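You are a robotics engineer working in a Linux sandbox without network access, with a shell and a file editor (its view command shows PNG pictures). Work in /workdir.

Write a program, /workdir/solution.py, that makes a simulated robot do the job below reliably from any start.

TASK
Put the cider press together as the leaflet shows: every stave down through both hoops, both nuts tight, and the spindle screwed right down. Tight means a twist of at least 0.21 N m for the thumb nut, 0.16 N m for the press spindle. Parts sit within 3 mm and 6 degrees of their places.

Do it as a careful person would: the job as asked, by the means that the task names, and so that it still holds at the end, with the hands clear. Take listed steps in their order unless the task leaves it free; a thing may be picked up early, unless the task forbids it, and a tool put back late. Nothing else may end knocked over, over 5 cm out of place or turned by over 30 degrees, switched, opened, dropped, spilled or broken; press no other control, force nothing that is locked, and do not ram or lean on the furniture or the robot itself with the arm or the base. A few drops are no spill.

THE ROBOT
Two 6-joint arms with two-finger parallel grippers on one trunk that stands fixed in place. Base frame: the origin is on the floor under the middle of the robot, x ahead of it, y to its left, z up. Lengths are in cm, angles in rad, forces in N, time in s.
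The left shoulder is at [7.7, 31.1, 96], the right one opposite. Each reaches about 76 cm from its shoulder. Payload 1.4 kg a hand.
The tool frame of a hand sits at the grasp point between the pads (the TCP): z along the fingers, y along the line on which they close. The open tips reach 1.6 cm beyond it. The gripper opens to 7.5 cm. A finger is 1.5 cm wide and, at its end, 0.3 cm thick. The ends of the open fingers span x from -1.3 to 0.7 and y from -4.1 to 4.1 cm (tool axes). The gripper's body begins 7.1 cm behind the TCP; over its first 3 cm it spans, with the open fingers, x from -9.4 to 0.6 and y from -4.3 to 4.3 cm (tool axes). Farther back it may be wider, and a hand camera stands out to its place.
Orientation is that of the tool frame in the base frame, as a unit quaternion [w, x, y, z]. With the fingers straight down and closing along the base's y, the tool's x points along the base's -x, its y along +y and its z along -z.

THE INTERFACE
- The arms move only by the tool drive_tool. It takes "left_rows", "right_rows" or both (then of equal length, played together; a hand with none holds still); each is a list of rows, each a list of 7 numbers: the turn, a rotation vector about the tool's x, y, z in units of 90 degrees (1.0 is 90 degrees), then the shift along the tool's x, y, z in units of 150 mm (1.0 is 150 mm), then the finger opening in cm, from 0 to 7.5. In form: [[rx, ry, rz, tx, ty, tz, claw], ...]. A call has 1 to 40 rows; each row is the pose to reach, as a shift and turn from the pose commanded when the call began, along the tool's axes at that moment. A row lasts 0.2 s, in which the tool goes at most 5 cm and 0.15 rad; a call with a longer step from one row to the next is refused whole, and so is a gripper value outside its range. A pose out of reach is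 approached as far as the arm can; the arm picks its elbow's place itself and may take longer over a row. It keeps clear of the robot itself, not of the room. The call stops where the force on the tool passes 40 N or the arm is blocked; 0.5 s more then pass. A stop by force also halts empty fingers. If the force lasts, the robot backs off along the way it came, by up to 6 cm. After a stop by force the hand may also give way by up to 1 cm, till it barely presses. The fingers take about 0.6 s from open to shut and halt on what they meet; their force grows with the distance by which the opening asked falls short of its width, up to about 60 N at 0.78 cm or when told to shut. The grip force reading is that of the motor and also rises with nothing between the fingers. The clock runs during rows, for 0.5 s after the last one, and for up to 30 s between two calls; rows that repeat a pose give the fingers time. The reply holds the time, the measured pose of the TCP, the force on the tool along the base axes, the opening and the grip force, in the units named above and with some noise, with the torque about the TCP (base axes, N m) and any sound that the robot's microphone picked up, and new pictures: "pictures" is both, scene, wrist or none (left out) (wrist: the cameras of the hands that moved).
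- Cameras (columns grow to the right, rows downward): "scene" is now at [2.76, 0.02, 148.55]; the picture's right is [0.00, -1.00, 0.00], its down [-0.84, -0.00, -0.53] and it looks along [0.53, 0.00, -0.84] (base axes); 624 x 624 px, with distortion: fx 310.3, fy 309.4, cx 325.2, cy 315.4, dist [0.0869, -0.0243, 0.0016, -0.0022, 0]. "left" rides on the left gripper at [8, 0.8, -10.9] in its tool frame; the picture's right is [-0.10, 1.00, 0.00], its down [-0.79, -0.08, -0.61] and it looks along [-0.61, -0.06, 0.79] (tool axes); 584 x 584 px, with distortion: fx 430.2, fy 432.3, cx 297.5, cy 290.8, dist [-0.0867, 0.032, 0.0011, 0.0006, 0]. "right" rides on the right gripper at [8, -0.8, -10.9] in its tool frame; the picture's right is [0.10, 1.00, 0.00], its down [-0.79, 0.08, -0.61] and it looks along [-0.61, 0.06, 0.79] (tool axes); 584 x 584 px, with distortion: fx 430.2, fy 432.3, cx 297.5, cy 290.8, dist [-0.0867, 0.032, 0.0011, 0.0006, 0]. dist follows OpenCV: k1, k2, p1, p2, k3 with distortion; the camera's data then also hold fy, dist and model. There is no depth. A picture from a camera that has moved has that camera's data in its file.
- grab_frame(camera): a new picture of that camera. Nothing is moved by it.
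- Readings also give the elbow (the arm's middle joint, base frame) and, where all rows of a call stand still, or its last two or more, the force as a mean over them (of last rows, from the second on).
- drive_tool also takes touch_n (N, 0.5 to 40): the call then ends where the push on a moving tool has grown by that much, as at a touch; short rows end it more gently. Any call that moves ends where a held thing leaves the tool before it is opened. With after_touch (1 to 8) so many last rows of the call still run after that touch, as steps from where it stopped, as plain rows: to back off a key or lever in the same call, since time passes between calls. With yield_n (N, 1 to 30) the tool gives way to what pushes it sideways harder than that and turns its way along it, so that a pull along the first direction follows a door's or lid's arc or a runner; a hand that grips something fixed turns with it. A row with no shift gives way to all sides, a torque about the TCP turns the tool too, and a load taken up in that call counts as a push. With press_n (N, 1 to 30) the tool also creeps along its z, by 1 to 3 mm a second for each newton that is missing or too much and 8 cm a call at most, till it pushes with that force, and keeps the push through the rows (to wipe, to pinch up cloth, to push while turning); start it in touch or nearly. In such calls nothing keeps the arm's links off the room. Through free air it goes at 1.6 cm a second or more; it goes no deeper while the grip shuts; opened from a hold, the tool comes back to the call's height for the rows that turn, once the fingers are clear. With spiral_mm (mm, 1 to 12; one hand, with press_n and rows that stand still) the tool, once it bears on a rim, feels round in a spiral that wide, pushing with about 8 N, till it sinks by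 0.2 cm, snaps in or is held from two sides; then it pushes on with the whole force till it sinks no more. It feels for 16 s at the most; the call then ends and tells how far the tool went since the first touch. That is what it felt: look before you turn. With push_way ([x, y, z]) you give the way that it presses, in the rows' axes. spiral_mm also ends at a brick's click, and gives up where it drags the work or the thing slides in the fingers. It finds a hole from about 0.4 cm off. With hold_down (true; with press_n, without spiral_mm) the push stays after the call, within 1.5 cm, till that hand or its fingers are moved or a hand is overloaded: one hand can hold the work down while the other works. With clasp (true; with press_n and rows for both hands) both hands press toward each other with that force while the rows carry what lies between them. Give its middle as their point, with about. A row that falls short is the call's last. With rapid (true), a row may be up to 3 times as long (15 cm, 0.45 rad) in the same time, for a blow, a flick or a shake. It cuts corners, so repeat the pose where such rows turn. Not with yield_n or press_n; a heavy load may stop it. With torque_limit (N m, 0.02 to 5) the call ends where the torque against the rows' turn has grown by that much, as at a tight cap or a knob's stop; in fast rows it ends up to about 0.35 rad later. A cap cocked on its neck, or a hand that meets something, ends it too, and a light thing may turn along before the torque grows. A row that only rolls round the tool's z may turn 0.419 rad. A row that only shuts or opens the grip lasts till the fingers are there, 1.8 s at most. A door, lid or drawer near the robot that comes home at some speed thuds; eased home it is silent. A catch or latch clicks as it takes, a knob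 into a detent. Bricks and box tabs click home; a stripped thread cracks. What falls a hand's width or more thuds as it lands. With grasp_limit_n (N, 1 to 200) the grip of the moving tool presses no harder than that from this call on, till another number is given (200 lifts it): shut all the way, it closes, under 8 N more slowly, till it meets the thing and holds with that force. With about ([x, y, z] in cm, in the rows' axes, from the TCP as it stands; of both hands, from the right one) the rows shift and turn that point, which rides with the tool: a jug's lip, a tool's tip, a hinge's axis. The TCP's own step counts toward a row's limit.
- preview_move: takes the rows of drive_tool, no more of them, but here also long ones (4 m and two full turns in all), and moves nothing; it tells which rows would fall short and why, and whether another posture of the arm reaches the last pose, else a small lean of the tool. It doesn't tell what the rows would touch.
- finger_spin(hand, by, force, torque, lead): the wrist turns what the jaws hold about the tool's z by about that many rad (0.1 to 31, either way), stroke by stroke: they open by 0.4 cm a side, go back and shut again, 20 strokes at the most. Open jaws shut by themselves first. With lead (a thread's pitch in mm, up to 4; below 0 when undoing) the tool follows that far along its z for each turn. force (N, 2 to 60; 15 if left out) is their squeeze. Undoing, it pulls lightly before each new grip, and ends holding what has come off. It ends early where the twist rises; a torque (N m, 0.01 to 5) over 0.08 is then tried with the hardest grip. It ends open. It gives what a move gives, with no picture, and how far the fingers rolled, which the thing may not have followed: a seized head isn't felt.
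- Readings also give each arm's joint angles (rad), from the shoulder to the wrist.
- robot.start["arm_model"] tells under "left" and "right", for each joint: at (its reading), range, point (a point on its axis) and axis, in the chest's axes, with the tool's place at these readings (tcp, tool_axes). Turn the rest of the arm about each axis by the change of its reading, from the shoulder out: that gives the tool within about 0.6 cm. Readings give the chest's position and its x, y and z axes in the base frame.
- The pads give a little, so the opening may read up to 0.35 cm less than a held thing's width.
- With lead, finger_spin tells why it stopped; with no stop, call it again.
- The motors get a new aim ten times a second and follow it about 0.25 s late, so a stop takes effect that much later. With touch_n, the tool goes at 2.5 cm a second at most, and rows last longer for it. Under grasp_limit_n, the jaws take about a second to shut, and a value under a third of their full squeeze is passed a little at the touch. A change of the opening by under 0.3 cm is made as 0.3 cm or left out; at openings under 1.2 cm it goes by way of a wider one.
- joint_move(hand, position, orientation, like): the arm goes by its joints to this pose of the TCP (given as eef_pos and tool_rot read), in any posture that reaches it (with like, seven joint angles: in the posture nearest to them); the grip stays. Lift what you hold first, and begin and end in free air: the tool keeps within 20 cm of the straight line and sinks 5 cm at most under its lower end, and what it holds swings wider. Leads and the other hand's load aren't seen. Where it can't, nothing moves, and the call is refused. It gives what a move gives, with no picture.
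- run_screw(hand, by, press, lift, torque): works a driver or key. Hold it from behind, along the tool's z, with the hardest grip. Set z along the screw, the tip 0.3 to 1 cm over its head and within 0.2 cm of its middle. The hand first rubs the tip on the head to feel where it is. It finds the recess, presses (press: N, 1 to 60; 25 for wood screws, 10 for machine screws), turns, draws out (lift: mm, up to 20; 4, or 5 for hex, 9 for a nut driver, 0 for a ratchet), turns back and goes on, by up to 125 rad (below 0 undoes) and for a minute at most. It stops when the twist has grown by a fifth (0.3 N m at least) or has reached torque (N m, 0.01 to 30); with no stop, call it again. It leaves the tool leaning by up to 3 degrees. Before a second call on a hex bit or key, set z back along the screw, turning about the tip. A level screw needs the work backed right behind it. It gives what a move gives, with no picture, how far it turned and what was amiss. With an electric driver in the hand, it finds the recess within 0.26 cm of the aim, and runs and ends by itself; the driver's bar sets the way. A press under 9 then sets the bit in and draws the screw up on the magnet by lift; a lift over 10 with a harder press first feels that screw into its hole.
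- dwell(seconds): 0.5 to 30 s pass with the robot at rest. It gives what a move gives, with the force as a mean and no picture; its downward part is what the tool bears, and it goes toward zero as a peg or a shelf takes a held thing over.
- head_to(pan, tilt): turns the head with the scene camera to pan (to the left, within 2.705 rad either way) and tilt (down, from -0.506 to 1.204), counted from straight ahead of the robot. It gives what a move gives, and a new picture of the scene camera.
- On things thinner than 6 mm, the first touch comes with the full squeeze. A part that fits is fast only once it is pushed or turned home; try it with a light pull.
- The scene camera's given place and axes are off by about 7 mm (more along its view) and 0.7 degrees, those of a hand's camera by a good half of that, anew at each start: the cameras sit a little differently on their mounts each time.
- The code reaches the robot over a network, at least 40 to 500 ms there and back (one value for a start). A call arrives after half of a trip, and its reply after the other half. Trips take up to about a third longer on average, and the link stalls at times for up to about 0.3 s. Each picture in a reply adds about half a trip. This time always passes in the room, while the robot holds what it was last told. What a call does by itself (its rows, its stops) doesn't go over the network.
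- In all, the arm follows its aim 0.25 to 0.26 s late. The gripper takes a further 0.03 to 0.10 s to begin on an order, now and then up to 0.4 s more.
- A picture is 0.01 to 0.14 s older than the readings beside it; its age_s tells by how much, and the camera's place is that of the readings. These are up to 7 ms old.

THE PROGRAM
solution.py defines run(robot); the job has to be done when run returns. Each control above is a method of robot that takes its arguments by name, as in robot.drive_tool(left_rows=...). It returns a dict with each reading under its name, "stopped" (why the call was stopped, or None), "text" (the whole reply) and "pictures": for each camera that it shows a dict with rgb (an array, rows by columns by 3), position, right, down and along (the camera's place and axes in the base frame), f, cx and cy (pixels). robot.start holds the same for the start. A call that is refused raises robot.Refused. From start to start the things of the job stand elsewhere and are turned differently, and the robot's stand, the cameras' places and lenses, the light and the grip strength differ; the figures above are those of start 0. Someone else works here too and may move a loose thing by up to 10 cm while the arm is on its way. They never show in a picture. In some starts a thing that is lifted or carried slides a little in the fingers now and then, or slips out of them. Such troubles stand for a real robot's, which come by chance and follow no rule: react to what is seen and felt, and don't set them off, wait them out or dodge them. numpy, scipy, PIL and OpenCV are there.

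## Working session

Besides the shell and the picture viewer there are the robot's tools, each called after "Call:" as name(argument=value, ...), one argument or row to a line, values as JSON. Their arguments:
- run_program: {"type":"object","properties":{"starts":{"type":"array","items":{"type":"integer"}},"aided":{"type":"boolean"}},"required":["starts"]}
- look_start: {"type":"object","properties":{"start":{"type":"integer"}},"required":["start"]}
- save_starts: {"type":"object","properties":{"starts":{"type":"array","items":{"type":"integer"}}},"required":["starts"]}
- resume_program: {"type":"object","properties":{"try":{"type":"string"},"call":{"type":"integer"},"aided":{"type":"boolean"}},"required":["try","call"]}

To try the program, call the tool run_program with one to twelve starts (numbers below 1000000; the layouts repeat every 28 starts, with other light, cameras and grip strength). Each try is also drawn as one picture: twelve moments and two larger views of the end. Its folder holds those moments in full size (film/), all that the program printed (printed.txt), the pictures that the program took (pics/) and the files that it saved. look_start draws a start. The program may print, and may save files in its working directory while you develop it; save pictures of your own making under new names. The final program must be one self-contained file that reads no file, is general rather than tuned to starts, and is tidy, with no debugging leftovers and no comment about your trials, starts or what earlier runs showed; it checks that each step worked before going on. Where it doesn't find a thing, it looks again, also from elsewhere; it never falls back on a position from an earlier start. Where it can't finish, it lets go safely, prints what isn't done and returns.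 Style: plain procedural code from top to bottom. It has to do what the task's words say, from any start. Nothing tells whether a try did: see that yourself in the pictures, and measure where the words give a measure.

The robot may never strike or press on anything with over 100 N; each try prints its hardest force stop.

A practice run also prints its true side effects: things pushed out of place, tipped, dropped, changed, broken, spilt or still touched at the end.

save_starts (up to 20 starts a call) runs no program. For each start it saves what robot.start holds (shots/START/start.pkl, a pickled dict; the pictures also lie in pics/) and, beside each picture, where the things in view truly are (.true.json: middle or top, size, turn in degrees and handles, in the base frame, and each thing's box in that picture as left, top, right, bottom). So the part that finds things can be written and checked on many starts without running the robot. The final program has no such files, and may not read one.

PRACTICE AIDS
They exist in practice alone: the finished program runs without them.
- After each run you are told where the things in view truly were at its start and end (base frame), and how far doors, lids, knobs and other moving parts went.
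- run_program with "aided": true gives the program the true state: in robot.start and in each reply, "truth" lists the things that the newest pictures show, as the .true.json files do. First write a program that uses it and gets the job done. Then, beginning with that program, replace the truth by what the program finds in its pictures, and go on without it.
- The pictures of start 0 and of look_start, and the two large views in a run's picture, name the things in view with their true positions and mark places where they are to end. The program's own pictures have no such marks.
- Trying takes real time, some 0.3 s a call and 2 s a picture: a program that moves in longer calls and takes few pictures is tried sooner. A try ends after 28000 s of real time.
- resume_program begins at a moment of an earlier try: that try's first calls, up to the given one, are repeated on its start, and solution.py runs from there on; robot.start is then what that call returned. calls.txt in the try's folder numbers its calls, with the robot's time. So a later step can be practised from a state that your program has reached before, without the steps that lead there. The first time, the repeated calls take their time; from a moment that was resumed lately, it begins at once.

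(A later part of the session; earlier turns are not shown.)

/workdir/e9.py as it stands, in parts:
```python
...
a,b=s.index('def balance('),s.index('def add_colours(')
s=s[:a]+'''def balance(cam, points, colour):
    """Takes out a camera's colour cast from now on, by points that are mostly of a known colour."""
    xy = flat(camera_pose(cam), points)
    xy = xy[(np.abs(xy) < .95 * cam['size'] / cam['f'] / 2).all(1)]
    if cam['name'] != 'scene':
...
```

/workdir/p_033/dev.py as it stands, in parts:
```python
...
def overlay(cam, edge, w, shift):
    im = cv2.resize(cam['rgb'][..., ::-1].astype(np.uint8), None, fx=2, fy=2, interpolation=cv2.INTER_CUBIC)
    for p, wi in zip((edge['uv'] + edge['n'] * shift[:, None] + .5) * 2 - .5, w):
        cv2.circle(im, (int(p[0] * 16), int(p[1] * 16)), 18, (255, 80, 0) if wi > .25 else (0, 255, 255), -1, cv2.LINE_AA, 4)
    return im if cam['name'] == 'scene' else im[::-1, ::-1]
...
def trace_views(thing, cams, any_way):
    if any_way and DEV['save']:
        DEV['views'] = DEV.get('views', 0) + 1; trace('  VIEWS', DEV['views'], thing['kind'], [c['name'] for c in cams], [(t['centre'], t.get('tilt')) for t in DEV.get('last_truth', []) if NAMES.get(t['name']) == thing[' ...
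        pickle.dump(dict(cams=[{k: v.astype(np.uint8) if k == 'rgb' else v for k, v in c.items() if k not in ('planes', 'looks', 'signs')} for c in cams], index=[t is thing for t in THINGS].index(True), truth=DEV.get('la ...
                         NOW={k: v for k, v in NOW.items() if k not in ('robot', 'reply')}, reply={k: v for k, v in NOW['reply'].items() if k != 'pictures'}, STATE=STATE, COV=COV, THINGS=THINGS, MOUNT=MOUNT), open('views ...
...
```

```bash
cd /workdir && grep -n -E "^\[(11[2-9]|12[0-9]|13[0-2]) " runs/033_start144/out.txt | grep -v "spot" | cut -c1-220 | head -40; echo; grep -E "^\[(13[5-9]|14[0-5]) " runs/033_start168/out.txt | cut -c1-200 | head -70; cat ov.py
```

```text
189:[112 270]   see45 l lea:44/0.66 sta:3/0.67 hoo:650/0.45 plu:47/0.52 sle:31/0.72 sle:26/0.58 nut:25/0.60 nut:32/0.71 |u|=1.7
190:[112 270]   VIEWS 3 pan (right left) (((51.40 -1.50 83.00) 0))
202:[112 270]   see46 l pan:688/0.56 lea:44/0.66 sta:3/0.69 hoo:603/0.47 plu:46/0.55 sle:31/0.72 sle:26/0.60 nut:25/0.60 nut:32/0.71 |u|=1.1
203:[112 270] pan at [52.67 -1.21 73.85] [0.53 -0.00 -0.01 -0.00 0.00 -0.06] 10.14
204:[112 270] DRAGS 0 10.14 () () ()
205:[112 270] clear hoop False 0 0
206:[112 270] clear beam False 0 0
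207:[112 270] clear plunger False 0 0
208:[112 270] clear spindle True 0 0
209:[112 270] clear sleeve False 0 0
210:[112 270] clear sleeve True 0 0
211:[112 270] clear nut False 0 0
212:[112 270] clear nut False 0 0
213:[112 270] LASSO sleeve (right 0.24)
214:[114 304]   see47 r hoo:1466/0.58 |u|=1.5
215:[114 304]     truth-belief hoop [0.22 -0.48 0.03] tilt 0 pan [0.09 -0.30 0.14]
216:[116 306]   see48 r hoo:1432/0.59 |u|=2.0
217:[116 306]     truth-belief hoop [0.24 -0.60 0.03] tilt 0 pan [0.09 -0.30 0.14]
218:[117 309] at grip hoop [0.02 0.02 0.14 0.00 -0.00 0.00] (-1.20 0.50 2.20)
219:[118 310] width 2.10 1.98 4.78 58.00
220:[121 314]   see49 r hoo:1270/0.66 lea:236/0.57 sle:53/0.23 |u|=5.3
221:[121 314]     truth-belief hoop [-0.42 -0.45 0.39] tilt 4 pan [0.10 -0.29 0.14]
222:[122 314]   see50 r sle:53/0.22 |u|=0.0
223:[122 314]   see51 r sle:54/0.21 |u|=0.0
224:[122 314]   see52 r sle:53/0.22 |u|=0.0
225:[124 320]   see53 r hoo:1270/0.65 lea:192/0.49 pan:175/0.51 bea:36/0.23 blo:35/0.07 spi:62/0.03 |u|=1.8
226:[124 320]     truth-belief hoop [0.15 -0.18 0.20] tilt 2 pan [0.10 -0.27 0.16]
227:[128 326]   see54 r hoo:1408/0.58 |u|=0.6
228:[128 326]     truth-belief hoop [0.09 -0.22 0.00] tilt 0 pan [0.06 -0.28 0.16]
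229:[130 330]   see55 r lea:187/0.27 pan:88/0.34 hoo:969/0.58 |u|=4.0
230:[132 333]   see56 r lea:206/0.45 hoo:973/0.60 blo:24/0.44 spi:21/0.64 |u|=6.5
231:[132 333]   VIEWS 4 sleeve (right right) (((79.60 -13.20 76.80) 0) ((42.30 -26.80 76.80) 0))
253:[132 333]   see57 r sle:52/0.58 lea:200/0.48 hoo:970/0.60 blo:24/0.42 spi:23/0.64 |u|=2.4
254:[132 333]     truth-belief sleeve [0.04 -0.48 0.13] tilt 0 pan [0.06 -0.28 0.13]
255:[132 333] LASSO sleeve None
256:[132 333] LASSO sleeve None
257:[132 333] LASSO sleeve None
258:[132 333] SNAPSHOT pan call 132 real 757 cpu 137
259:[132 333] PLAN hoop right 0.89 1.98 0.00 37.28

[135 322]   see37 l+r hoo:2100/0.70 pan:399/0.54 |u|=2.6
[135 322]     truth-belief hoop [-0.67 -0.23 -0.00] tilt 0 pan [-0.74 -0.15 0.07]
[135 322] SEATED hoop True (0.13 0.08 0.00)
[135 322] SNAPSHOT hoop call 135 real 683 cpu 98
[135 322] slots (-9 0.55 0.55 0.60 -9 0.64 0.63 0.63 0.78 0.75)
[135 322] PLAN stave left 0.69 1.20 0.00 59.81
[137 326]   see38 l sta:7/0.36 rac:33/0.60 sta:30/0.50 sta:4/0.43 sta:62/0.58 sta:4/0.06 sta:81/0.56 sta:109/0.60 sta:55/0.40 sta:163/0.58 sta:117/0.55 |u|=2.1
[137 326]   see39 l sta:8/0.38 rac:33/0.60 sta:30/0.50 sta:4/0.43 sta:62/0.58 sta:4/0.06 sta:81/0.56 sta:109/0.60 sta:55/0.35 sta:163/0.58 sta:117/0.55 |u|=1.7
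[137 326]   see40 l sta:7/0.37 rac:33/0.60 sta:30/0.50 sta:4/0.43 sta:62/0.58 sta:4/0.06 sta:81/0.56 sta:109/0.60 sta:55/0.34 sta:163/0.58 sta:117/0.55 |u|=1.8
[139 332]   see41 l lea:45/0.34 pan:262/0.58 rac:214/0.73 sta:54/0.49 sta:79/0.52 sta:48/0.61 sta:72/0.54 sta:55/0.41 sta:65/0.51 sta:82/0.50 sta:34/0.37 sta:82/0.48 hoo:64/0.74 bea:153/0.77 plu:33/0.
[141 337]   see42 l lea:15/0.41 pan:277/0.49 rac:98/0.66 sta:41/0.42 sta:32/0.46 sta:47/0.50 sta:54/0.46 sta:62/0.48 sta:91/0.47 sta:76/0.55 sta:37/0.55 sta:48/0.61 hoo:700/0.60 blo:79/0.78 spi:73/0.6
[141 337]   VIEWS 4 stave (left left) ()
[141 337]     spot stave [55.30 -22.30 74.60] yaw 0 tilt 90 0.12 0.00  -0.39 
[141 337]     spot stave [56.00 -18.80 74.60] yaw -20 tilt 90 0.08 0.00  -0.39 
[141 337]     spot stave [56.00 -21.60 74.60] yaw 160 tilt 90 0.08 0.00  -0.40 
[141 337]     spot stave [56.00 -21.60 74.60] yaw -160 tilt 90 0.10 0.00  -0.40 
[141 337]     spot stave [56.00 -18.80 74.60] yaw 20 tilt 90 0.06 0.00  -0.12 
[141 337]     spot stave [56.00 -19.50 74.60] yaw -60 tilt 90 0.05 0.00  -0.27 
[141 337]     spot stave [49.12 23.01 79.08] yaw 97 tilt 0 0.00 0.51  -0.59 
[141 337]     spot stave [50.93 6.71 75.65] yaw 8 tilt 89 0.05 0.13 P -1.32 no
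[141 337]     spot stave [50.87 6.65 75.34] yaw -79 tilt 90 0.07 0.39 P -1.44 no
[141 337]     spot stave [51.11 6.62 75.91] yaw -80 tilt 89 -0.07 0.40 P -1.39 no
[141 337]     spot stave [52.12 6.57 75.43] yaw 97 tilt 88 0.04 0.11 P -1.30 no
[141 337]     spot stave [50.82 6.64 75.33] yaw -78 tilt 90 0.06 0.41 P -1.44 no
[141 337]     spot stave [52.08 6.70 75.61] yaw 93 tilt 88 0.03 0.12 P -1.49 no
[141 337]     spot stave [50.09 6.48 75.92] yaw -80 tilt 90 -0.04 0.41 P -1.36 no
[141 337]     spot stave [50.97 6.90 75.16] yaw 97 tilt 90 0.07 0.37 P -1.20 no
[141 337]     spot stave [55.00 -18.00 75.64] yaw 0 tilt 104 0.14 0.00 P -0.75 
[141 337]     spot stave [53.09 6.87 75.64] yaw 93 tilt 92 0.02 0.11 P -1.49 no
[141 337]     spot stave [55.00 -19.00 74.87] yaw 0 tilt 90 0.12 0.00 P -0.29 
[141 337]     spot stave [56.00 -21.00 75.15] yaw -0 tilt 90 0.10 0.00 P -0.39 
[141 337]     spot stave [49.10 23.00 79.08] yaw 97 tilt 0 0.00 0.50 P -0.59 
[143 344]   see43 l lea:57/0.49 pan:183/0.60 rac:259/0.72 sta:84/0.52 sta:114/0.52 sta:47/0.67 sta:83/0.53 sta:66/0.45 sta:76/0.51 sta:93/0.52 sta:28/0.42 sta:93/0.49 bea:171/0.76 plu:29/0.62 blo:35/0
[145 348]   see44 l lea:70/0.60 pan:269/0.53 rac:165/0.68 sta:70/0.45 sta:60/0.44 sta:79/0.56 sta:83/0.48 sta:79/0.58 sta:104/0.57 sta:119/0.54 sta:95/0.56 sta:114/0.57 hoo:515/0.56 bea:70/0.82 blo:50
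[145 348]   VIEWS 5 stave (left left) ()
[145 348]     spot stave [60.99 -15.25 78.50] yaw 160 tilt 0 0.02 0.13  1.18 
[145 348]     spot stave [89.82 6.20 75.18] yaw 15 tilt 90 0.06 0.08  -1.17 no
[145 348]     spot stave [88.90 6.15 75.16] yaw -174 tilt 90 0.05 0.07  -1.19 no
[145 348]     spot stave [61.61 -15.29 78.50] yaw -40 tilt 0 0.00 0.13  1.18 
[145 348]     spot stave [60.90 -15.30 78.50] yaw 110 tilt 0 0.09 0.00  1.10 
[145 348]     spot stave [61.60 -15.30 78.50] yaw -90 tilt 0 0.02 0.00  1.22 
[145 348]     spot stave [61.58 -15.31 78.50] yaw 70 tilt 0 0.00 0.30  1.18 
[145 348]     spot stave [60.90 -16.70 74.60] yaw 0 tilt 90 0.09 0.00  -0.94 no
[145 348]     spot stave [92.45 6.34 75.16] yaw 175 tilt 90 0.05 0.06  -1.05 no
[145 348]     spot stave [57.44 -2.88 77.61] yaw 168 tilt 90 0.06 0.23  -0.86 no
[145 348]     spot stave [68.58 -30.71 78.50] yaw -30 tilt 0 -0.05 0.09  3.00 
[145 348]     spot stave [49.10 23.03 79.11] yaw 97 tilt 0 0.00 0.51  -0.61 
[145 348]     spot stave [59.00 -10.00 78.50] yaw 90 tilt 0 0.11 0.00 P -1.12 no
[145 348]     spot stave [59.00 -10.00 78.50] yaw -80 tilt 0 0.13 0.00 P -1.12 no
[145 348]     spot stave [59.00 -10.00 78.60] yaw -70 tilt 14 0.14 0.00 P -1.22 no
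[145 348]     spot stave [58.00 -8.00 78.60] yaw -80 tilt 14 0.13 0.00 P -1.23 no
[145 348]     spot stave [66.00 -26.00 78.60] yaw 120 tilt 14 0.11 0.00 P 1.27 no
[145 348]     spot stave [66.00 -26.00 78.60] yaw -50 tilt 14 0.06 0.00 P 0.42 
[145 348]     spot stave [59.00 -10.00 78.50] yaw 140 tilt 0 0.10 0.00 P -1.12 no
[145 348]     spot stave [59.00 -9.00 78.60] yaw 100 tilt 14 0.10 0.00 P -1.23 no
[145 348]     spot stave [58.00 -8.00 78.60] yaw 120 tilt 14 0.14 0.00 P -1.23 no
[145 348]     spot stave [58.00 -7.00 78.60] yaw -50 tilt 14 0.11 0.00 P -1.23 no
[145 348]     spot stave [59.00 -10.00 78.50] yaw -40 tilt 0 0.10 0.00 P -1.12 no
[145 348]     spot stave [89.98 7.89 76.21] yaw 169 tilt 103 0.08 0.06 P -0.28 
[145 348]     spot stave [49.11 23.02 79.11] yaw 97 tilt 0 0.00 0.50 P -0.62 
# ov.py run scale n... : overlays side by side -> v/a.png
import cv2, numpy as np, sys
ims = []
for n in sys.argv[3:]:
    im = cv2.imread(f'/workdir/runs/{sys.argv[1]}/o/{int(n):03d}.jpg')
    for part in np.split(im, round(im.shape[1] / im.shape[0]), 1):
        s = int(1168 * float(sys.argv[2])); part = cv2.resize(part, (s, s), interpolation=cv2.INTER_AREA); cv2.putText(part, n, (5, 25), 0, .8, (0, 0, 255), 2); ims.append(part)
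c = min(len(ims), max(1, 1700 // s)); ims += [ims[0] * 0] * (-len(ims) % c)
cv2.imwrite('/workdir/v/a.png', np.vstack([np.hstack(ims[i:i + c]) for i in range(0, len(ims), c)]))
```

```bash
cd /workdir && python ov.py 033_start144 .6 49 56 && cp v/a.png v/b.png && python ov.py 033_start168 .6 38 41
```

```text
(no output)
```

View /workdir/v/b.png

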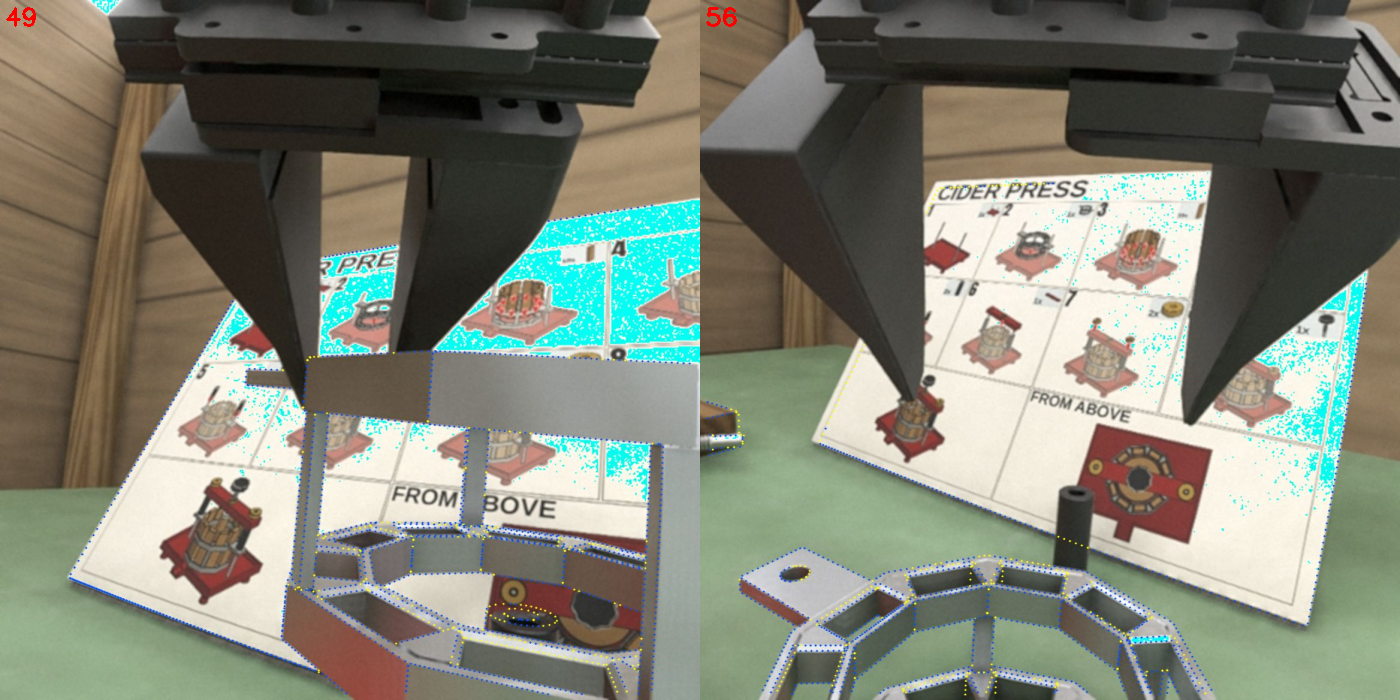

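View /workdir/v/a.png

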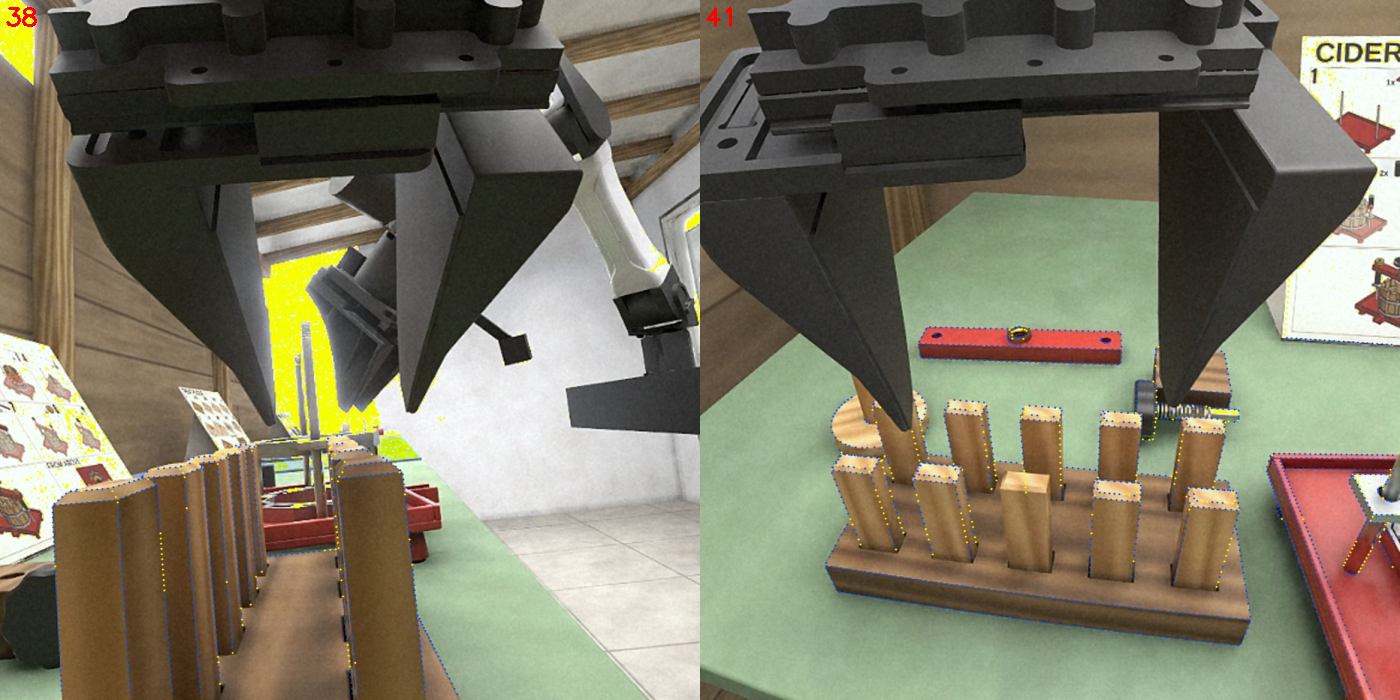

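```bash
cd /workdir && sed -i "s/im = cv2.resize(cam\['rgb'\]\[..., ::-1\].astype(np.uint8)/im = cv2.resize(np.clip(cam['rgb'][..., ::-1], 0, 255).astype(np.uint8)/; s/{k: v.astype(np.uint8) if k == 'rgb'/{k: np.clip(v, 0, 255).astype(np.uint8) if k == 'rgb'/" p/dev.py; grep -E "^\[(52[0-9]|53[0-9]|54[0-2]|55[0-2]) " runs/033_start183/out.txt | grep -v -E "truth-b|  spot" | cut -c1-200 | head -50; echo; grep -B7 "TROUBLE" runs/033_start142/out.txt | grep -v truth-b | cut -c1-160
```

```text
[520 869]   see135 r+l nut:102/0.44 pan:15/0.32 hoo:124/0.40 sta:24/0.40 sta:11/0.24 sta:46/0.57 sta:4/0.87 sta:16/0.29 sta:91/0.56 sta:40/0.52 sta:115/0.45 sta:42/0.59 bea:392/0.70 plu:62/0.36 sle:75
[520 869] in nut (0.02 0.73 0.00) True
[521 871] down nut (0.02 0.76 0.00) (-2.20 -0.50 -2.10)
[525 874]   see136 l+r nut:139/0.47 pan:10/0.33 hoo:111/0.38 sta:24/0.37 sta:3/0.35 sta:46/0.51 sta:5/0.82 sta:16/0.26 sta:54/0.51 sta:39/0.53 sta:82/0.46 sta:42/0.57 bea:650/0.66 plu:54/0.38 sle:60/0
[525 874] SEATED nut True (0.01 0.73 0.00)
[525 874] SNAPSHOT nut call 525 real 1611 cpu 126
[525 874] STROKES nut right 140.00
[527 877]   see137 r nut:99/0.50 pan:27/0.48 hoo:147/0.39 sta:66/0.52 sta:6/0.51 sta:18/0.26 sta:65/0.54 sta:17/0.48 sta:50/0.44 sta:4/0.30 sta:75/0.48 sta:52/0.38 sta:47/0.46 bea:280/0.58 plu:56/0.31
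[529 878]   see138 r nut:100/0.48 pan:27/0.51 hoo:155/0.42 sta:72/0.54 sta:6/0.43 sta:25/0.24 sta:68/0.52 sta:18/0.44 sta:51/0.45 sta:3/0.20 sta:77/0.48 sta:52/0.36 sta:48/0.50 bea:288/0.57 plu:55/0.2
[532 884]   see139 r nut:81/0.34 pan:203/0.54 hoo:322/0.55 sta:9/0.60 sta:70/0.50 sta:40/0.32 sta:28/0.55 sta:87/0.56 sta:47/0.51 sta:49/0.37 sta:17/0.41 bea:135/0.48 plu:25/0.09 sle:1/0.54 sle:27/0.5
[534 887]   see140 r nut:78/0.26 pan:10/0.20 hoo:2/0.33 sta:20/0.41 sta:66/0.50 sta:51/0.31 bea:328/0.55 plu:13/0.34 |u|=2.2
[534 887]   see141 r nut:78/0.25 pan:12/0.17 hoo:2/0.32 sta:20/0.40 sta:66/0.50 sta:51/0.30 bea:328/0.55 plu:13/0.36 |u|=1.6
[535 890] TROUBLE Traceback (most recent call last):
[539 905]   see142 l lea:118/0.40 pan:187/0.60 sta:22/0.19 sta:50/0.53 sta:34/0.46 sta:5/0.56 sta:69/0.59 sta:25/0.36 sta:43/0.41 sta:33/0.45 sta:27/0.29 hoo:423/0.55 bea:190/0.64 plu:7/0.41 blo:81/0.
[542 914]   see143 r lea:56/0.40 pan:188/0.57 rac:174/0.72 sta:59/0.55 sta:5/0.18 sta:56/0.44 sta:41/0.36 sta:45/0.37 sta:36/0.34 sta:38/0.42 hoo:411/0.54 bea:212/0.58 plu:34/0.39 blo:51/0.63 spi:51/0
[542 914]   VIEWS 3 nut (left right) ()
[542 914]   see144 r nut:72/0.65 lea:56/0.41 pan:173/0.61 rac:174/0.72 sta:59/0.55 sta:5/0.17 sta:56/0.44 sta:41/0.36 sta:45/0.37 sta:36/0.34 sta:38/0.40 hoo:411/0.54 bea:200/0.61 plu:34/0.40 blo:51/0
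[542 914] SNAPSHOT pan call 542 real 1660 cpu 132
[542 914] SNAPSHOT hoop call 542 real 1660 cpu 132
[542 914] slots (-9 -9 -9 -9 -9 -9 -9 -9 -9 -9)
[542 914] SNAPSHOT stave call 542 real 1662 cpu 133
[542 914] SNAPSHOT plunger call 542 real 1662 cpu 133
[542 914] SNAPSHOT sleeve call 542 real 1662 cpu 133
[542 914] SNAPSHOT beam call 542 real 1662 cpu 133
[542 914] SNAPSHOT nut call 542 real 1662 cpu 133
[542 914] STROKES nut right 140.00
[551 931]   see148 r nut:78/0.29 pan:8/0.26 hoo:2/0.44 sta:21/0.38 sta:68/0.52 sta:49/0.35 bea:321/0.56 plu:12/0.43 |u|=2.3
[551 931]   see149 r nut:78/0.29 pan:8/0.22 hoo:1/0.07 sta:21/0.38 sta:68/0.53 sta:49/0.34 bea:323/0.56 plu:12/0.42 |u|=1.8
[552 934] TROUBLE Traceback (most recent call last):

[642 1272]   see169 r nut:83/0.30 pan:153/0.52 hoo:336/0.56 sta:26/0.51 sta:35/0.47 sta:45/0.43 sta:20/0.55 sta:89/0.52 sta:83/0.58 sta:43/0.45 sta:1/0.00 sta:4
[642 1272] gauge nut 0.68
[643 1278] turn nut 0.04 2.93 (-3.20 -2.90 1.50)
[645 1287] turn nut 0.03 2.93 (-3.90 -3.50 -0.70)
[647 1295] turn nut 0.02 2.89 (-4.50 -3.70 1.20)
[649 1298]   see170 r nut:77/0.30 pan:165/0.51 hoo:337/0.57 sta:26/0.48 sta:34/0.45 sta:45/0.42 sta:20/0.52 sta:92/0.55 sta:86/0.60 sta:42/0.45 sta:2/0.03 sta:4
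[649 1298]   see171 r nut:77/0.30 pan:165/0.51 hoo:337/0.57 sta:26/0.48 sta:34/0.45 sta:45/0.42 sta:20/0.52 sta:92/0.55 sta:86/0.61 sta:42/0.45 sta:2/0.03 sta:4
[650 1302] TROUBLE Traceback (most recent call last):
--
[668 1349] gauge nut 0.07
[670 1354] STROKES nut right 130.00
[673 1363]   see180 r nut:94/0.49 pan:3/0.24 hoo:171/0.46 sta:17/0.23 sta:35/0.54 sta:80/0.60 sta:68/0.44 sta:84/0.53 sta:42/0.51 sta:33/0.58 sta:44/0.53 sta:62
[675 1365]   see181 r nut:97/0.45 pan:5/0.33 hoo:186/0.45 sta:24/0.21 sta:20/0.53 sta:88/0.59 sta:71/0.40 sta:88/0.54 sta:47/0.52 sta:22/0.50 sta:45/0.50 sta:63
[678 1370]   see182 r nut:70/0.42 pan:4/0.18 hoo:22/0.44 sta:74/0.51 sta:67/0.62 sta:4/0.42 bea:147/0.50 plu:21/0.26 sle:56/0.84 |u|=2.2
[680 1374]   see183 r nut:75/0.29 pan:180/0.53 hoo:351/0.56 sta:26/0.50 sta:34/0.52 sta:45/0.44 sta:20/0.49 sta:94/0.54 sta:89/0.59 sta:42/0.49 sta:2/0.02 sta:4
[680 1374]   see184 r nut:75/0.28 pan:182/0.53 hoo:350/0.56 sta:26/0.51 sta:34/0.52 sta:45/0.43 sta:20/0.49 sta:94/0.55 sta:89/0.59 sta:42/0.49 sta:2/0.02 sta:4
[681 1377] TROUBLE Traceback (most recent call last):
--
[722 1491] gauge nut 0.17
[723 1497] turn nut 0.07 2.85 (-5.50 -4.70 1.00)
[725 1500]   see198 r nut:75/0.32 pan:186/0.53 hoo:355/0.58 sta:28/0.48 sta:34/0.49 sta:43/0.42 sta:20/0.51 sta:98/0.55 sta:90/0.60 sta:41/0.45 sta:3/0.08 sta:4
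[725 1500] gauge nut 0.13
[726 1506] turn nut -0.01 2.93 (-2.50 -2.40 -0.30)
[728 1510]   see199 r nut:75/0.30 pan:190/0.55 hoo:363/0.56 sta:30/0.45 sta:33/0.48 sta:42/0.43 sta:20/0.54 sta:100/0.56 sta:91/0.61 sta:42/0.42 sta:3/0.13 sta:
[728 1510]   see200 r nut:75/0.26 pan:192/0.54 hoo:363/0.56 sta:30/0.44 sta:33/0.48 sta:42/0.43 sta:20/0.54 sta:101/0.56 sta:91/0.61 sta:42/0.43 sta:3/0.13 sta:
[729 1513] TROUBLE Traceback (most recent call last):
```

```bash
cd /workdir && python - <<'EOF'
import cv2, numpy as np
ims=[]
for run,n in (('183',137),('183',139),('183',140),('142',170),('142',180),('142',183)):
    im=cv2.imread(f'runs/033_start{run}/o/{n:03d}.jpg')[420:920,330:830].copy(); cv2.putText(im,f'{run}/{n}',(5,25),0,.8,(0,0,255),2); ims.append(im)
cv2.imwrite('v/a.png',np.vstack([np.hstack(ims[:3]),np.hstack(ims[3:])]))
EOF
```

```text
(no output)
```

View /workdir/v/a.png

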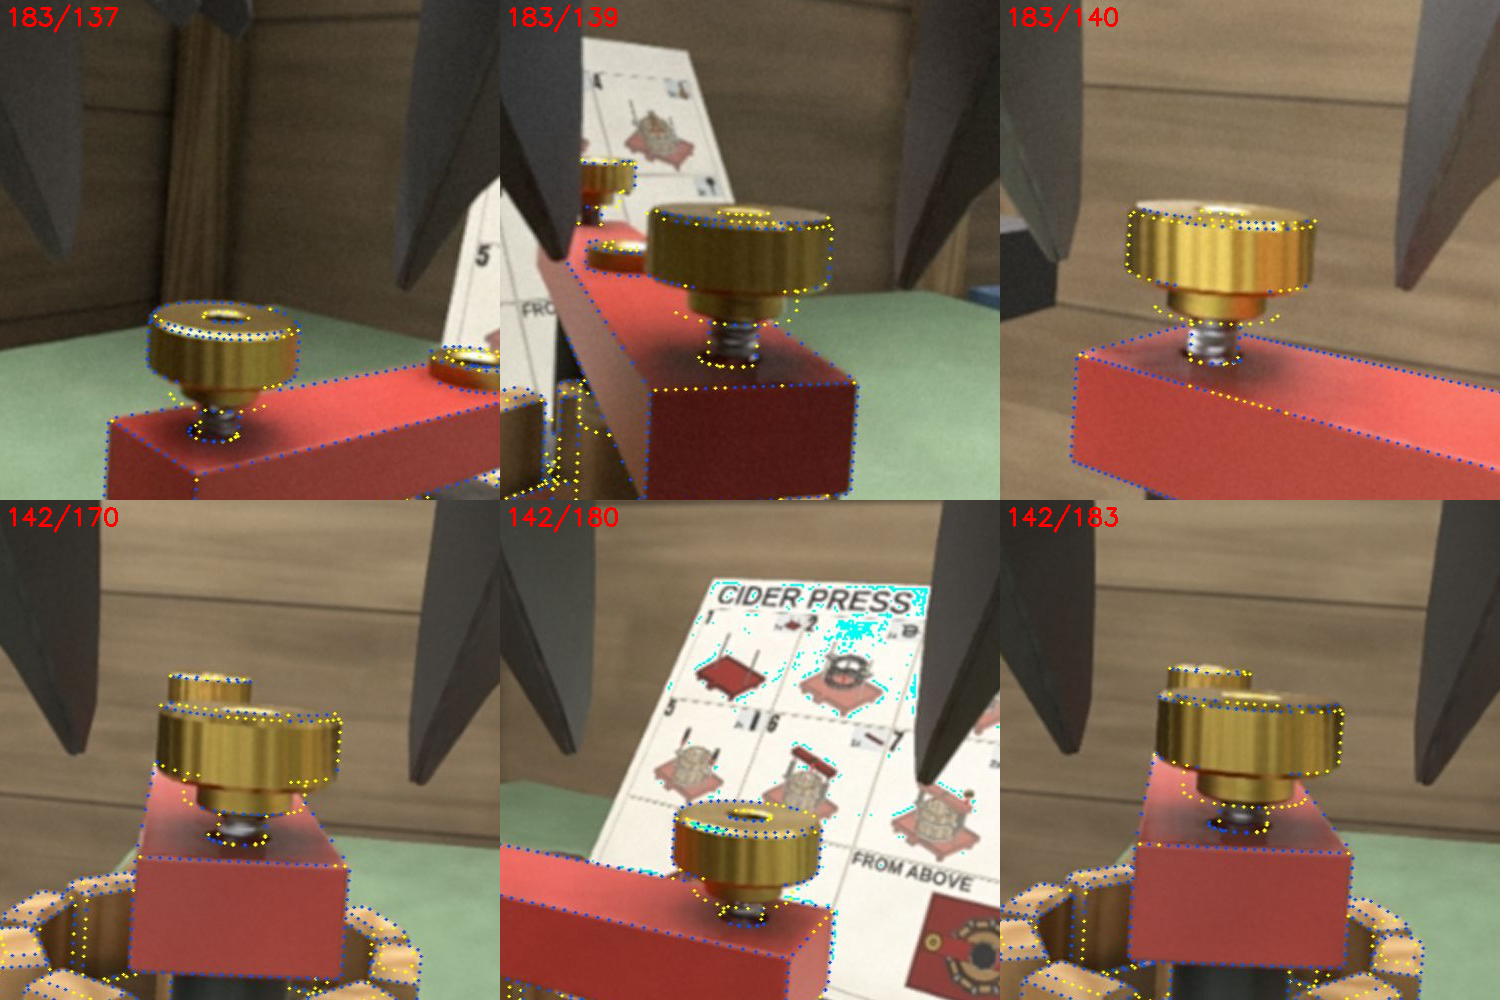

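```bash
cd /workdir && grep -E "^\[(70[89]|7[1-9][0-9]|80[0-9]|81[0-9]) " runs/033_start184/out.txt | grep -v -E "truth-b|  spot" | cut -c1-150 | head -90
```

```text
[708 1573] SNAPSHOT tight call 708 real 2958 cpu 127
[708 1573] PLAN spindle left 0.27 1.56 1.40 90.00
[710 1579]   see157 l spi:123/0.86 |u|=1.1
[712 1582]   see158 l spi:138/0.74 |u|=2.0
[713 1585] at grip spindle [0.02 0.02 0.09 -0.00 -0.01 0.00] (-3.60 0.90 0.20)
[714 1586] width 1.52 1.56 4.36 52.90
[720 1606]   see159 l+r spi:255/0.29 pan:1/0.36 hoo:61/0.33 sta:42/0.43 sta:20/0.37 sta:2/0.76 sta:2/0.52 sta:41/0.51 sta:50/0.42 sta:3/0.54 sta:7/0.3
[720 1606]   see160 l+r spi:248/0.47 pan:1/0.20 hoo:60/0.34 sta:42/0.43 sta:20/0.36 sta:2/0.77 sta:2/0.53 sta:41/0.51 sta:50/0.42 sta:2/0.79 sta:7/0.3
[723 1610]   see161 l+r spi:246/0.44 pan:1/0.15 hoo:60/0.34 sta:42/0.43 sta:20/0.33 sta:2/0.76 sta:2/0.53 sta:40/0.50 sta:50/0.42 sta:1/0.81 sta:7/0.3
[723 1610] over spindle (0.18 3.87 0.02)
[724 1613] near spindle (0.18 3.60 0.02)
[726 1617] near spindle (0.14 3.74 0.02)
[728 1620] near spindle (0.08 3.82 0.01)
[729 1624] felt spindle (0.26 3.41 0.03) (-0.20 1.20 2.50)
[731 1624]   see162 l+r spi:238/0.45 pan:1/0.16 hoo:61/0.35 sta:42/0.42 sta:20/0.35 sta:2/0.72 sta:2/0.56 sta:40/0.49 sta:50/0.45 sta:2/0.42 sta:7/0.3
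[731 1624] in spindle (0.26 3.55 0.03) True
[735 1628]   see163 l+r spi:243/0.45 pan:1/0.13 hoo:60/0.33 sta:42/0.42 sta:21/0.33 sta:1/0.77 sta:2/0.59 sta:40/0.49 sta:50/0.46 sta:1/0.80 sta:7/0.3
[735 1628] over spindle (0.05 4.00 0.00)
[736 1632] near spindle (0.04 3.91 0.00)
[737 1635] felt spindle (0.26 3.43 0.03) (0.50 1.10 3.10)
[739 1635]   see164 l+r spi:240/0.46 pan:1/0.10 hoo:60/0.34 sta:42/0.43 sta:20/0.33 sta:1/0.76 sta:2/0.58 sta:40/0.49 sta:50/0.46 sta:1/0.79 sta:7/0.3
[739 1635] in spindle (0.28 3.56 0.04) True
[743 1640]   see165 l+r spi:245/0.46 pan:1/0.10 hoo:60/0.33 sta:42/0.43 sta:21/0.28 sta:1/0.74 sta:2/0.60 sta:40/0.49 sta:50/0.46 sta:1/0.80 sta:7/0.3
[743 1640] over spindle (0.11 4.02 0.00)
[744 1643] near spindle (0.09 3.70 0.01)
[745 1646] felt spindle (0.35 3.41 0.03) (-0.40 1.00 2.40)
[747 1646]   see166 l+r spi:238/0.45 pan:1/0.09 hoo:61/0.34 sta:42/0.42 sta:21/0.30 sta:1/0.76 sta:2/0.60 sta:40/0.50 sta:50/0.47 sta:1/0.78 sta:6/0.3
[747 1646] in spindle (0.36 3.56 0.04) True
[751 1651]   see167 l+r spi:246/0.46 pan:1/0.10 hoo:61/0.35 sta:42/0.43 sta:21/0.30 sta:1/0.76 sta:2/0.60 sta:40/0.50 sta:50/0.47 sta:1/0.78 sta:7/0.3
[751 1651] over spindle (0.10 4.03 0.00)
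[752 1654] near spindle (0.04 3.76 0.01)
[753 1657] felt spindle (0.26 3.42 0.03) (-1.60 1.70 3.40)
[755 1657]   see168 l+r spi:238/0.47 pan:1/0.27 hoo:60/0.33 sta:42/0.41 sta:20/0.32 sta:1/0.75 sta:2/0.62 sta:39/0.51 sta:50/0.47 sta:1/0.78 sta:6/0.3
[755 1657] in spindle (0.25 3.55 0.03) True
[759 1662]   see169 l+r spi:246/0.46 pan:1/0.25 hoo:61/0.31 sta:42/0.40 sta:21/0.32 sta:1/0.77 sta:2/0.63 sta:39/0.50 sta:50/0.47 sta:1/0.78 sta:6/0.3
[759 1662] over spindle (0.12 3.94 0.02)
[760 1665] near spindle (0.15 3.86 0.01)
[762 1669] near spindle (0.15 3.69 0.02)
[764 1672] near spindle (0.18 3.91 0.01)
[766 1678] felt spindle (0.33 3.40 0.03) (-0.70 0.80 2.50)
[768 1678]   see170 l+r spi:240/0.45 pan:1/0.20 hoo:60/0.34 sta:42/0.42 sta:21/0.31 sta:1/0.74 sta:2/0.63 sta:39/0.52 sta:50/0.46 sta:1/0.77 sta:6/0.3
[768 1678] in spindle (0.31 3.56 0.04) True
[771 1690]   see171 l spi:149/0.09 lea:31/0.17 pan:306/0.50 rac:131/0.64 sta:105/0.59 sta:13/0.45 sta:81/0.44 sta:19/0.35 sta:63/0.70 sta:24/0.29 sta:
[771 1690]   see172 l spi:161/0.74 lea:31/0.17 pan:306/0.50 rac:156/0.73 sta:105/0.59 sta:13/0.45 sta:81/0.44 sta:19/0.35 sta:63/0.70 sta:24/0.29 sta:
[775 1699]   see173 l spi:137/0.13 |u|=0.0
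[775 1699]   see174 l spi:137/0.14 |u|=0.0
[775 1699]   see175 l spi:136/0.13 |u|=0.0
[778 1708]   see176 r lea:14/0.33 pan:233/0.54 rac:201/0.70 sta:86/0.45 sta:36/0.47 sta:45/0.56 hoo:285/0.66 bea:86/0.71 blo:54/0.58 sle:43/0.68 nut:4
[781 1718]   see177 l lea:126/0.43 pan:444/0.53 rac:215/0.73 sta:34/0.58 sta:27/0.41 sta:27/0.49 sta:55/0.44 sta:65/0.59 sta:20/0.38 sta:25/0.42 sta:1
[781 1718]   VIEWS 2 spindle (right left) ()
[781 1718]   see178 l spi:86/0.50 lea:126/0.45 pan:444/0.53 rac:207/0.76 sta:34/0.58 sta:27/0.41 sta:27/0.49 sta:55/0.47 sta:65/0.59 sta:20/0.38 sta:2
[781 1718] PLAN spindle left 0.42 4.64 1.40 62.49
[783 1729]   see179 l spi:127/0.47 |u|=1.2
[785 1732]   see180 l spi:139/0.50 |u|=0.8
[786 1735] at grip spindle [-0.15 -0.34 0.93 -0.01 0.00 0.00] (-15.00 4.70 28.00)
[787 1737] width 0.00 4.64 5.94 36.70
[793 1751]   see181 l lea:73/0.46 pan:417/0.55 rac:238/0.06 sta:13/0.46 sta:4/0.46 sta:58/0.46 sta:37/0.46 sta:4/0.24 sta:25/0.53 sta:13/0.33 sta:1/0.
[793 1751]   see182 l rac:230/0.71 |u|=1.9
[793 1751] moved rack
[793 1751]   see183 l lea:73/0.49 pan:417/0.55 rac:230/0.71 sta:13/0.46 sta:4/0.46 sta:58/0.46 sta:37/0.47 sta:4/0.24 sta:25/0.53 sta:13/0.33 sta:1/0.
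[795 1757]   see184 l lea:40/0.42 pan:267/0.55 rac:203/0.68 sta:77/0.44 sta:4/0.44 sta:58/0.49 sta:79/0.53 sta:49/0.59 hoo:440/0.65 bea:121/0.74 blo:3
[795 1757]   VIEWS 3 spindle (left left) ()
[797 1765]   see185 l lea:117/0.56 pan:421/0.55 rac:212/0.72 sta:42/0.59 sta:10/0.41 sta:33/0.48 sta:49/0.46 sta:59/0.55 sta:6/0.52 sta:27/0.46 sta:21
[799 1770]   see186 l lea:65/0.53 pan:259/0.56 rac:190/0.68 sta:68/0.44 sta:36/0.36 sta:39/0.49 sta:57/0.60 sta:108/0.52 sta:50/0.56 hoo:516/0.60 bea:
[799 1770]   VIEWS 4 spindle (left left) ()
[801 1781]   see187 s lea:137/0.40 pan:177/0.50 rac:102/0.65 sta:21/0.32 sta:3/0.28 sta:8/0.22 sta:10/0.25 sta:23/0.42 sta:2/0.19 sta:28/0.36 sta:3/0.
[801 1781]   VIEWS 5 spindle (scene) ()
[801 1781]   see188 s spi:39/0.54 lea:137/0.39 pan:177/0.51 rac:97/0.67 sta:21/0.32 sta:3/0.20 sta:8/0.22 sta:10/0.25 sta:23/0.43 sta:2/0.19 sta:29/0.
[803 1787]   see189 l lea:47/0.30 pan:176/0.53 rac:231/0.69 sta:8/0.51 sta:13/0.52 hoo:209/0.72 bea:39/0.79 blo:100/0.66 sle:51/0.76 nut:83/0.51 |u|=2
[805 1793]   see190 l lea:161/0.35 pan:315/0.48 rac:211/0.67 sta:52/0.55 sta:9/0.42 sta:33/0.39 sta:15/0.33 sta:3/0.52 sta:17/0.42 sta:10/0.27 sta:6/0
[805 1793]   VIEWS 6 spindle (left left) ()
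[805 1793]   see191 l spi:104/0.47 lea:161/0.38 pan:314/0.48 rac:192/0.73 sta:52/0.55 sta:9/0.41 sta:33/0.39 sta:15/0.34 sta:3/0.52 sta:17/0.42 sta:10
[805 1793] PLAN spindle right 0.15 1.56 1.40 89.94
[808 1812]   see192 r spi:104/0.47 |u|=1.9
[810 1816]   see193 r spi:122/0.64 |u|=1.4
[811 1819] at grip spindle [0.05 0.13 0.08 0.00 -0.01 -0.00] (-3.30 -5.80 0.70)
[812 1820] width 1.52 1.56 4.36 53.30
[814 1822] SOUND {'heard': 'thud, thud'}
[814 1822] newkey heard thud, thud
[814 1822] newkey stopped in row 6 (right hand) the held thing left the tool; the commanded pose is now the measured one
[814 1824] STOP (right) stopped in row 6 (right hand): the held thing left the tool; the commanded pose is now the measured one ((-0.20 1.00 0.20))
[814 1824] SLIPPED spindle [45.71 19.94 74.43] 10.86 0.00
[816 1828]   see194 r lea:38/0.44 pan:127/0.58 rac:232/0.75 sta:102/0.53 sta:32/0.45 sta:58/0.45 sta:1/0.10 sta:25/0.39 sta:45/0.62 hoo:406/0.57 bea:1
[819 1840]   see195 l lea:195/0.48 pan:421/0.54 rac:224/0.73 sta:35/0.50 sta:41/0.47 sta:8/0.48 sta:30/0.40 sta:4/0.56 sta:55/0.53 sta:24/0.45 hoo:359
[819 1840]   VIEWS 7 spindle (right left) ()
```

View /workdir/runs/033_start184/film.png

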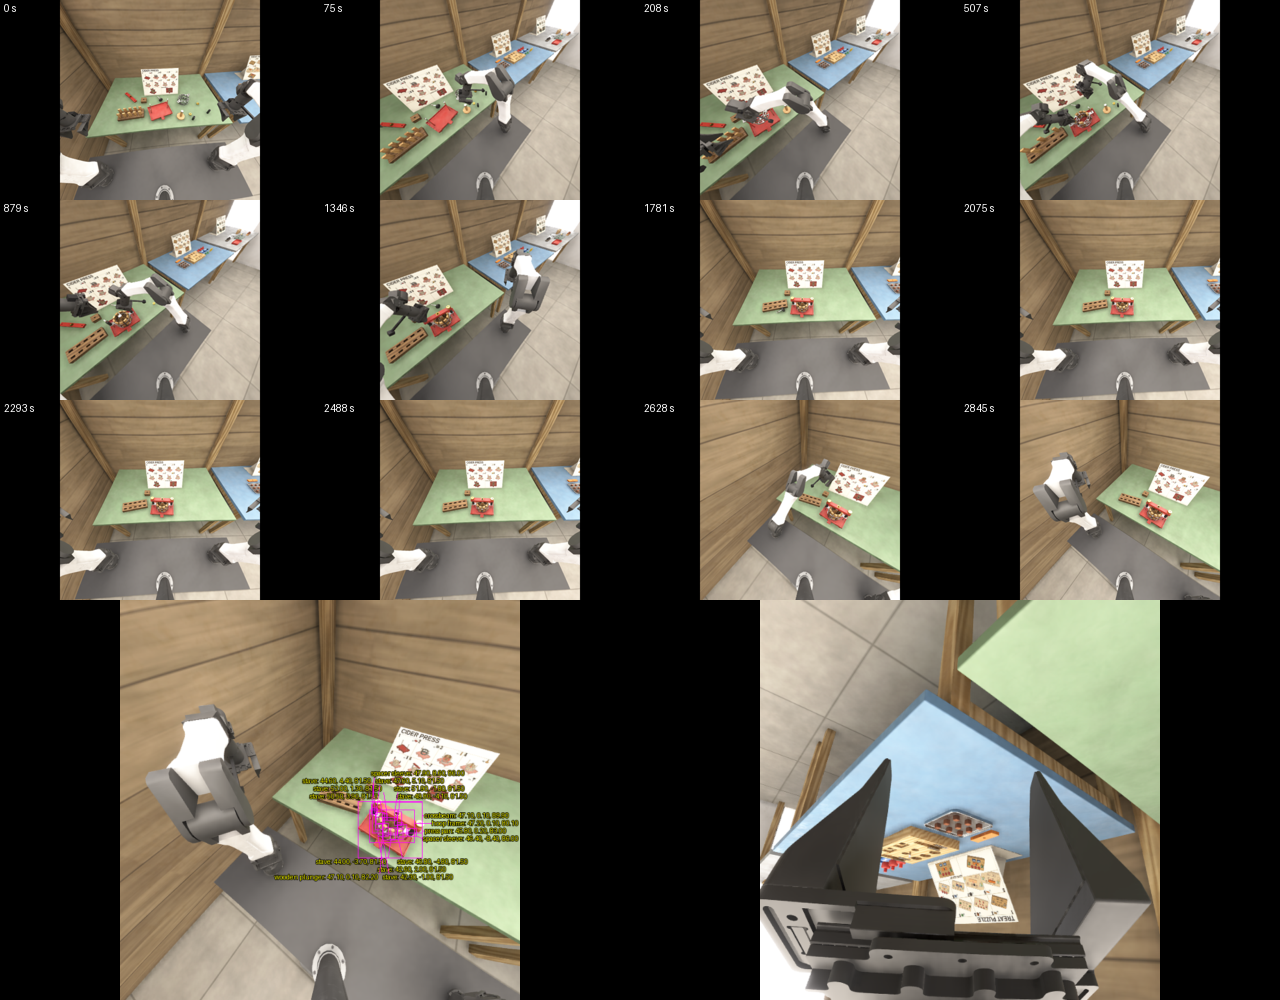

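```bash
cd /workdir && python ov.py 033_start184 .7 163 164; grep -h -E "PLAN spindle|(in|down) spindle|SEATED spindle" runs/033*/out.txt | cut -c1-80 | awk '{printf "%s | ", $0} /SEATED/{print ""}' | cut -c1-420
```

```text
[853 1748] PLAN spindle left 0.66 4.64 1.40 55.15 | [873 1780] in spindle (0.15 2.56 0.00) True | [874 1783] down spindle (0.08 1.50 0.00) (0.80 -2.10 1.40) | [878 1786] SEATED spindle True (0.25 1.23 0.04) | 
[828 1841] PLAN spindle right 0.46 4.64 1.40 49.70 | [851 1887] in spindle (0.11 2.57 0.00) True | [852 1890] down spindle (0.07 1.49 0.00) (-0.80 -0.40 0.10) | [856 1894] SEATED spindle True (0.11 1.33 0.01) | 
[928 2109] PLAN spindle right 0.53 4.64 1.40 59.95 | [951 2157] in spindle (0.11 2.56 0.01) True | [952 2161] down spindle (0.08 1.49 0.01) (2.40 2.40 -0.10) | [956 2165] SEATED spindle True (0.08 1.32 0.01) | 
[778 1459] PLAN spindle left -0.02 1.56 1.40 90.08 | [784 1471] PLAN spindle left -0.13 4.64 1.40 67.56 | [804 1507] in spindle (0.13 2.54 0.01) True | [805 1510] down spindle (0.14 1.44 0.01) (-0.70 -0.60 0.70) | [809 1513] SEATED spindle True (0.04 1.19 0.01) | 
[749 1841] PLAN spindle left 0.67 4.64 1.40 44.82 | [773 1892] in spindle (0.15 2.46 0.01) True | [774 1897] down spindle (0.17 1.35 0.01) (1.60 -0.80 -0.90) | [778 1901] SEATED spindle True (0.15 1.35 0.02) | 
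[783 1932] PLAN spindle left 0.00 1.56 1.40 89.90 | [806 1984] in spindle (0.07 2.60 0.00) True | [807 1988] down spindle (0.12 1.46 0.00) (0.50 0.60 0.50) | [811 1992] SEATED spindle True (0.05 1.15 0.00) | 
[1023 2138] PLAN spindle left 0.68 4.64 1.40 47.50 | [1047 2183] in spindle (0.15 2.59 0.00) True | [1048 2186] down spindle (0.04 1.56 0.00) (0.50 -0.30 0.10) | [1052 2189] SEATED spindle True (0.15 1.36 0.02) | 
[794 1676] PLAN spindle left 0.63 4.64 1.40 52.51 | [817 1721] in spindle (0.16 2.55 0.01) True | [818 1724] down spindle (0.08 1.54 0.01) (-0.70 -0.20 0.00) | [822 1728] SEATED spindle True (0.02 1.36 0.00) | 
[708 1573] PLAN spindle left 0.27 1.56 1.40 90.00 | [731 1624] in spindle (0.26 3.55 0.03) True | [739 1635] in spindle (0.28 3.56 0.04) True | [747 1646] in spindle (0.36 3.56 0.04) True | [755 1657] in spindle (0.25 3.55 0.03) True | [768 1678] in spindle (0.31 3.56 0.04) True | [781 1718] PLAN spindle left 0.42 4.64 1.40 62.49 | [805 1793] PLAN spindle right 0.15 1.56 1.40 89.94 | 
```

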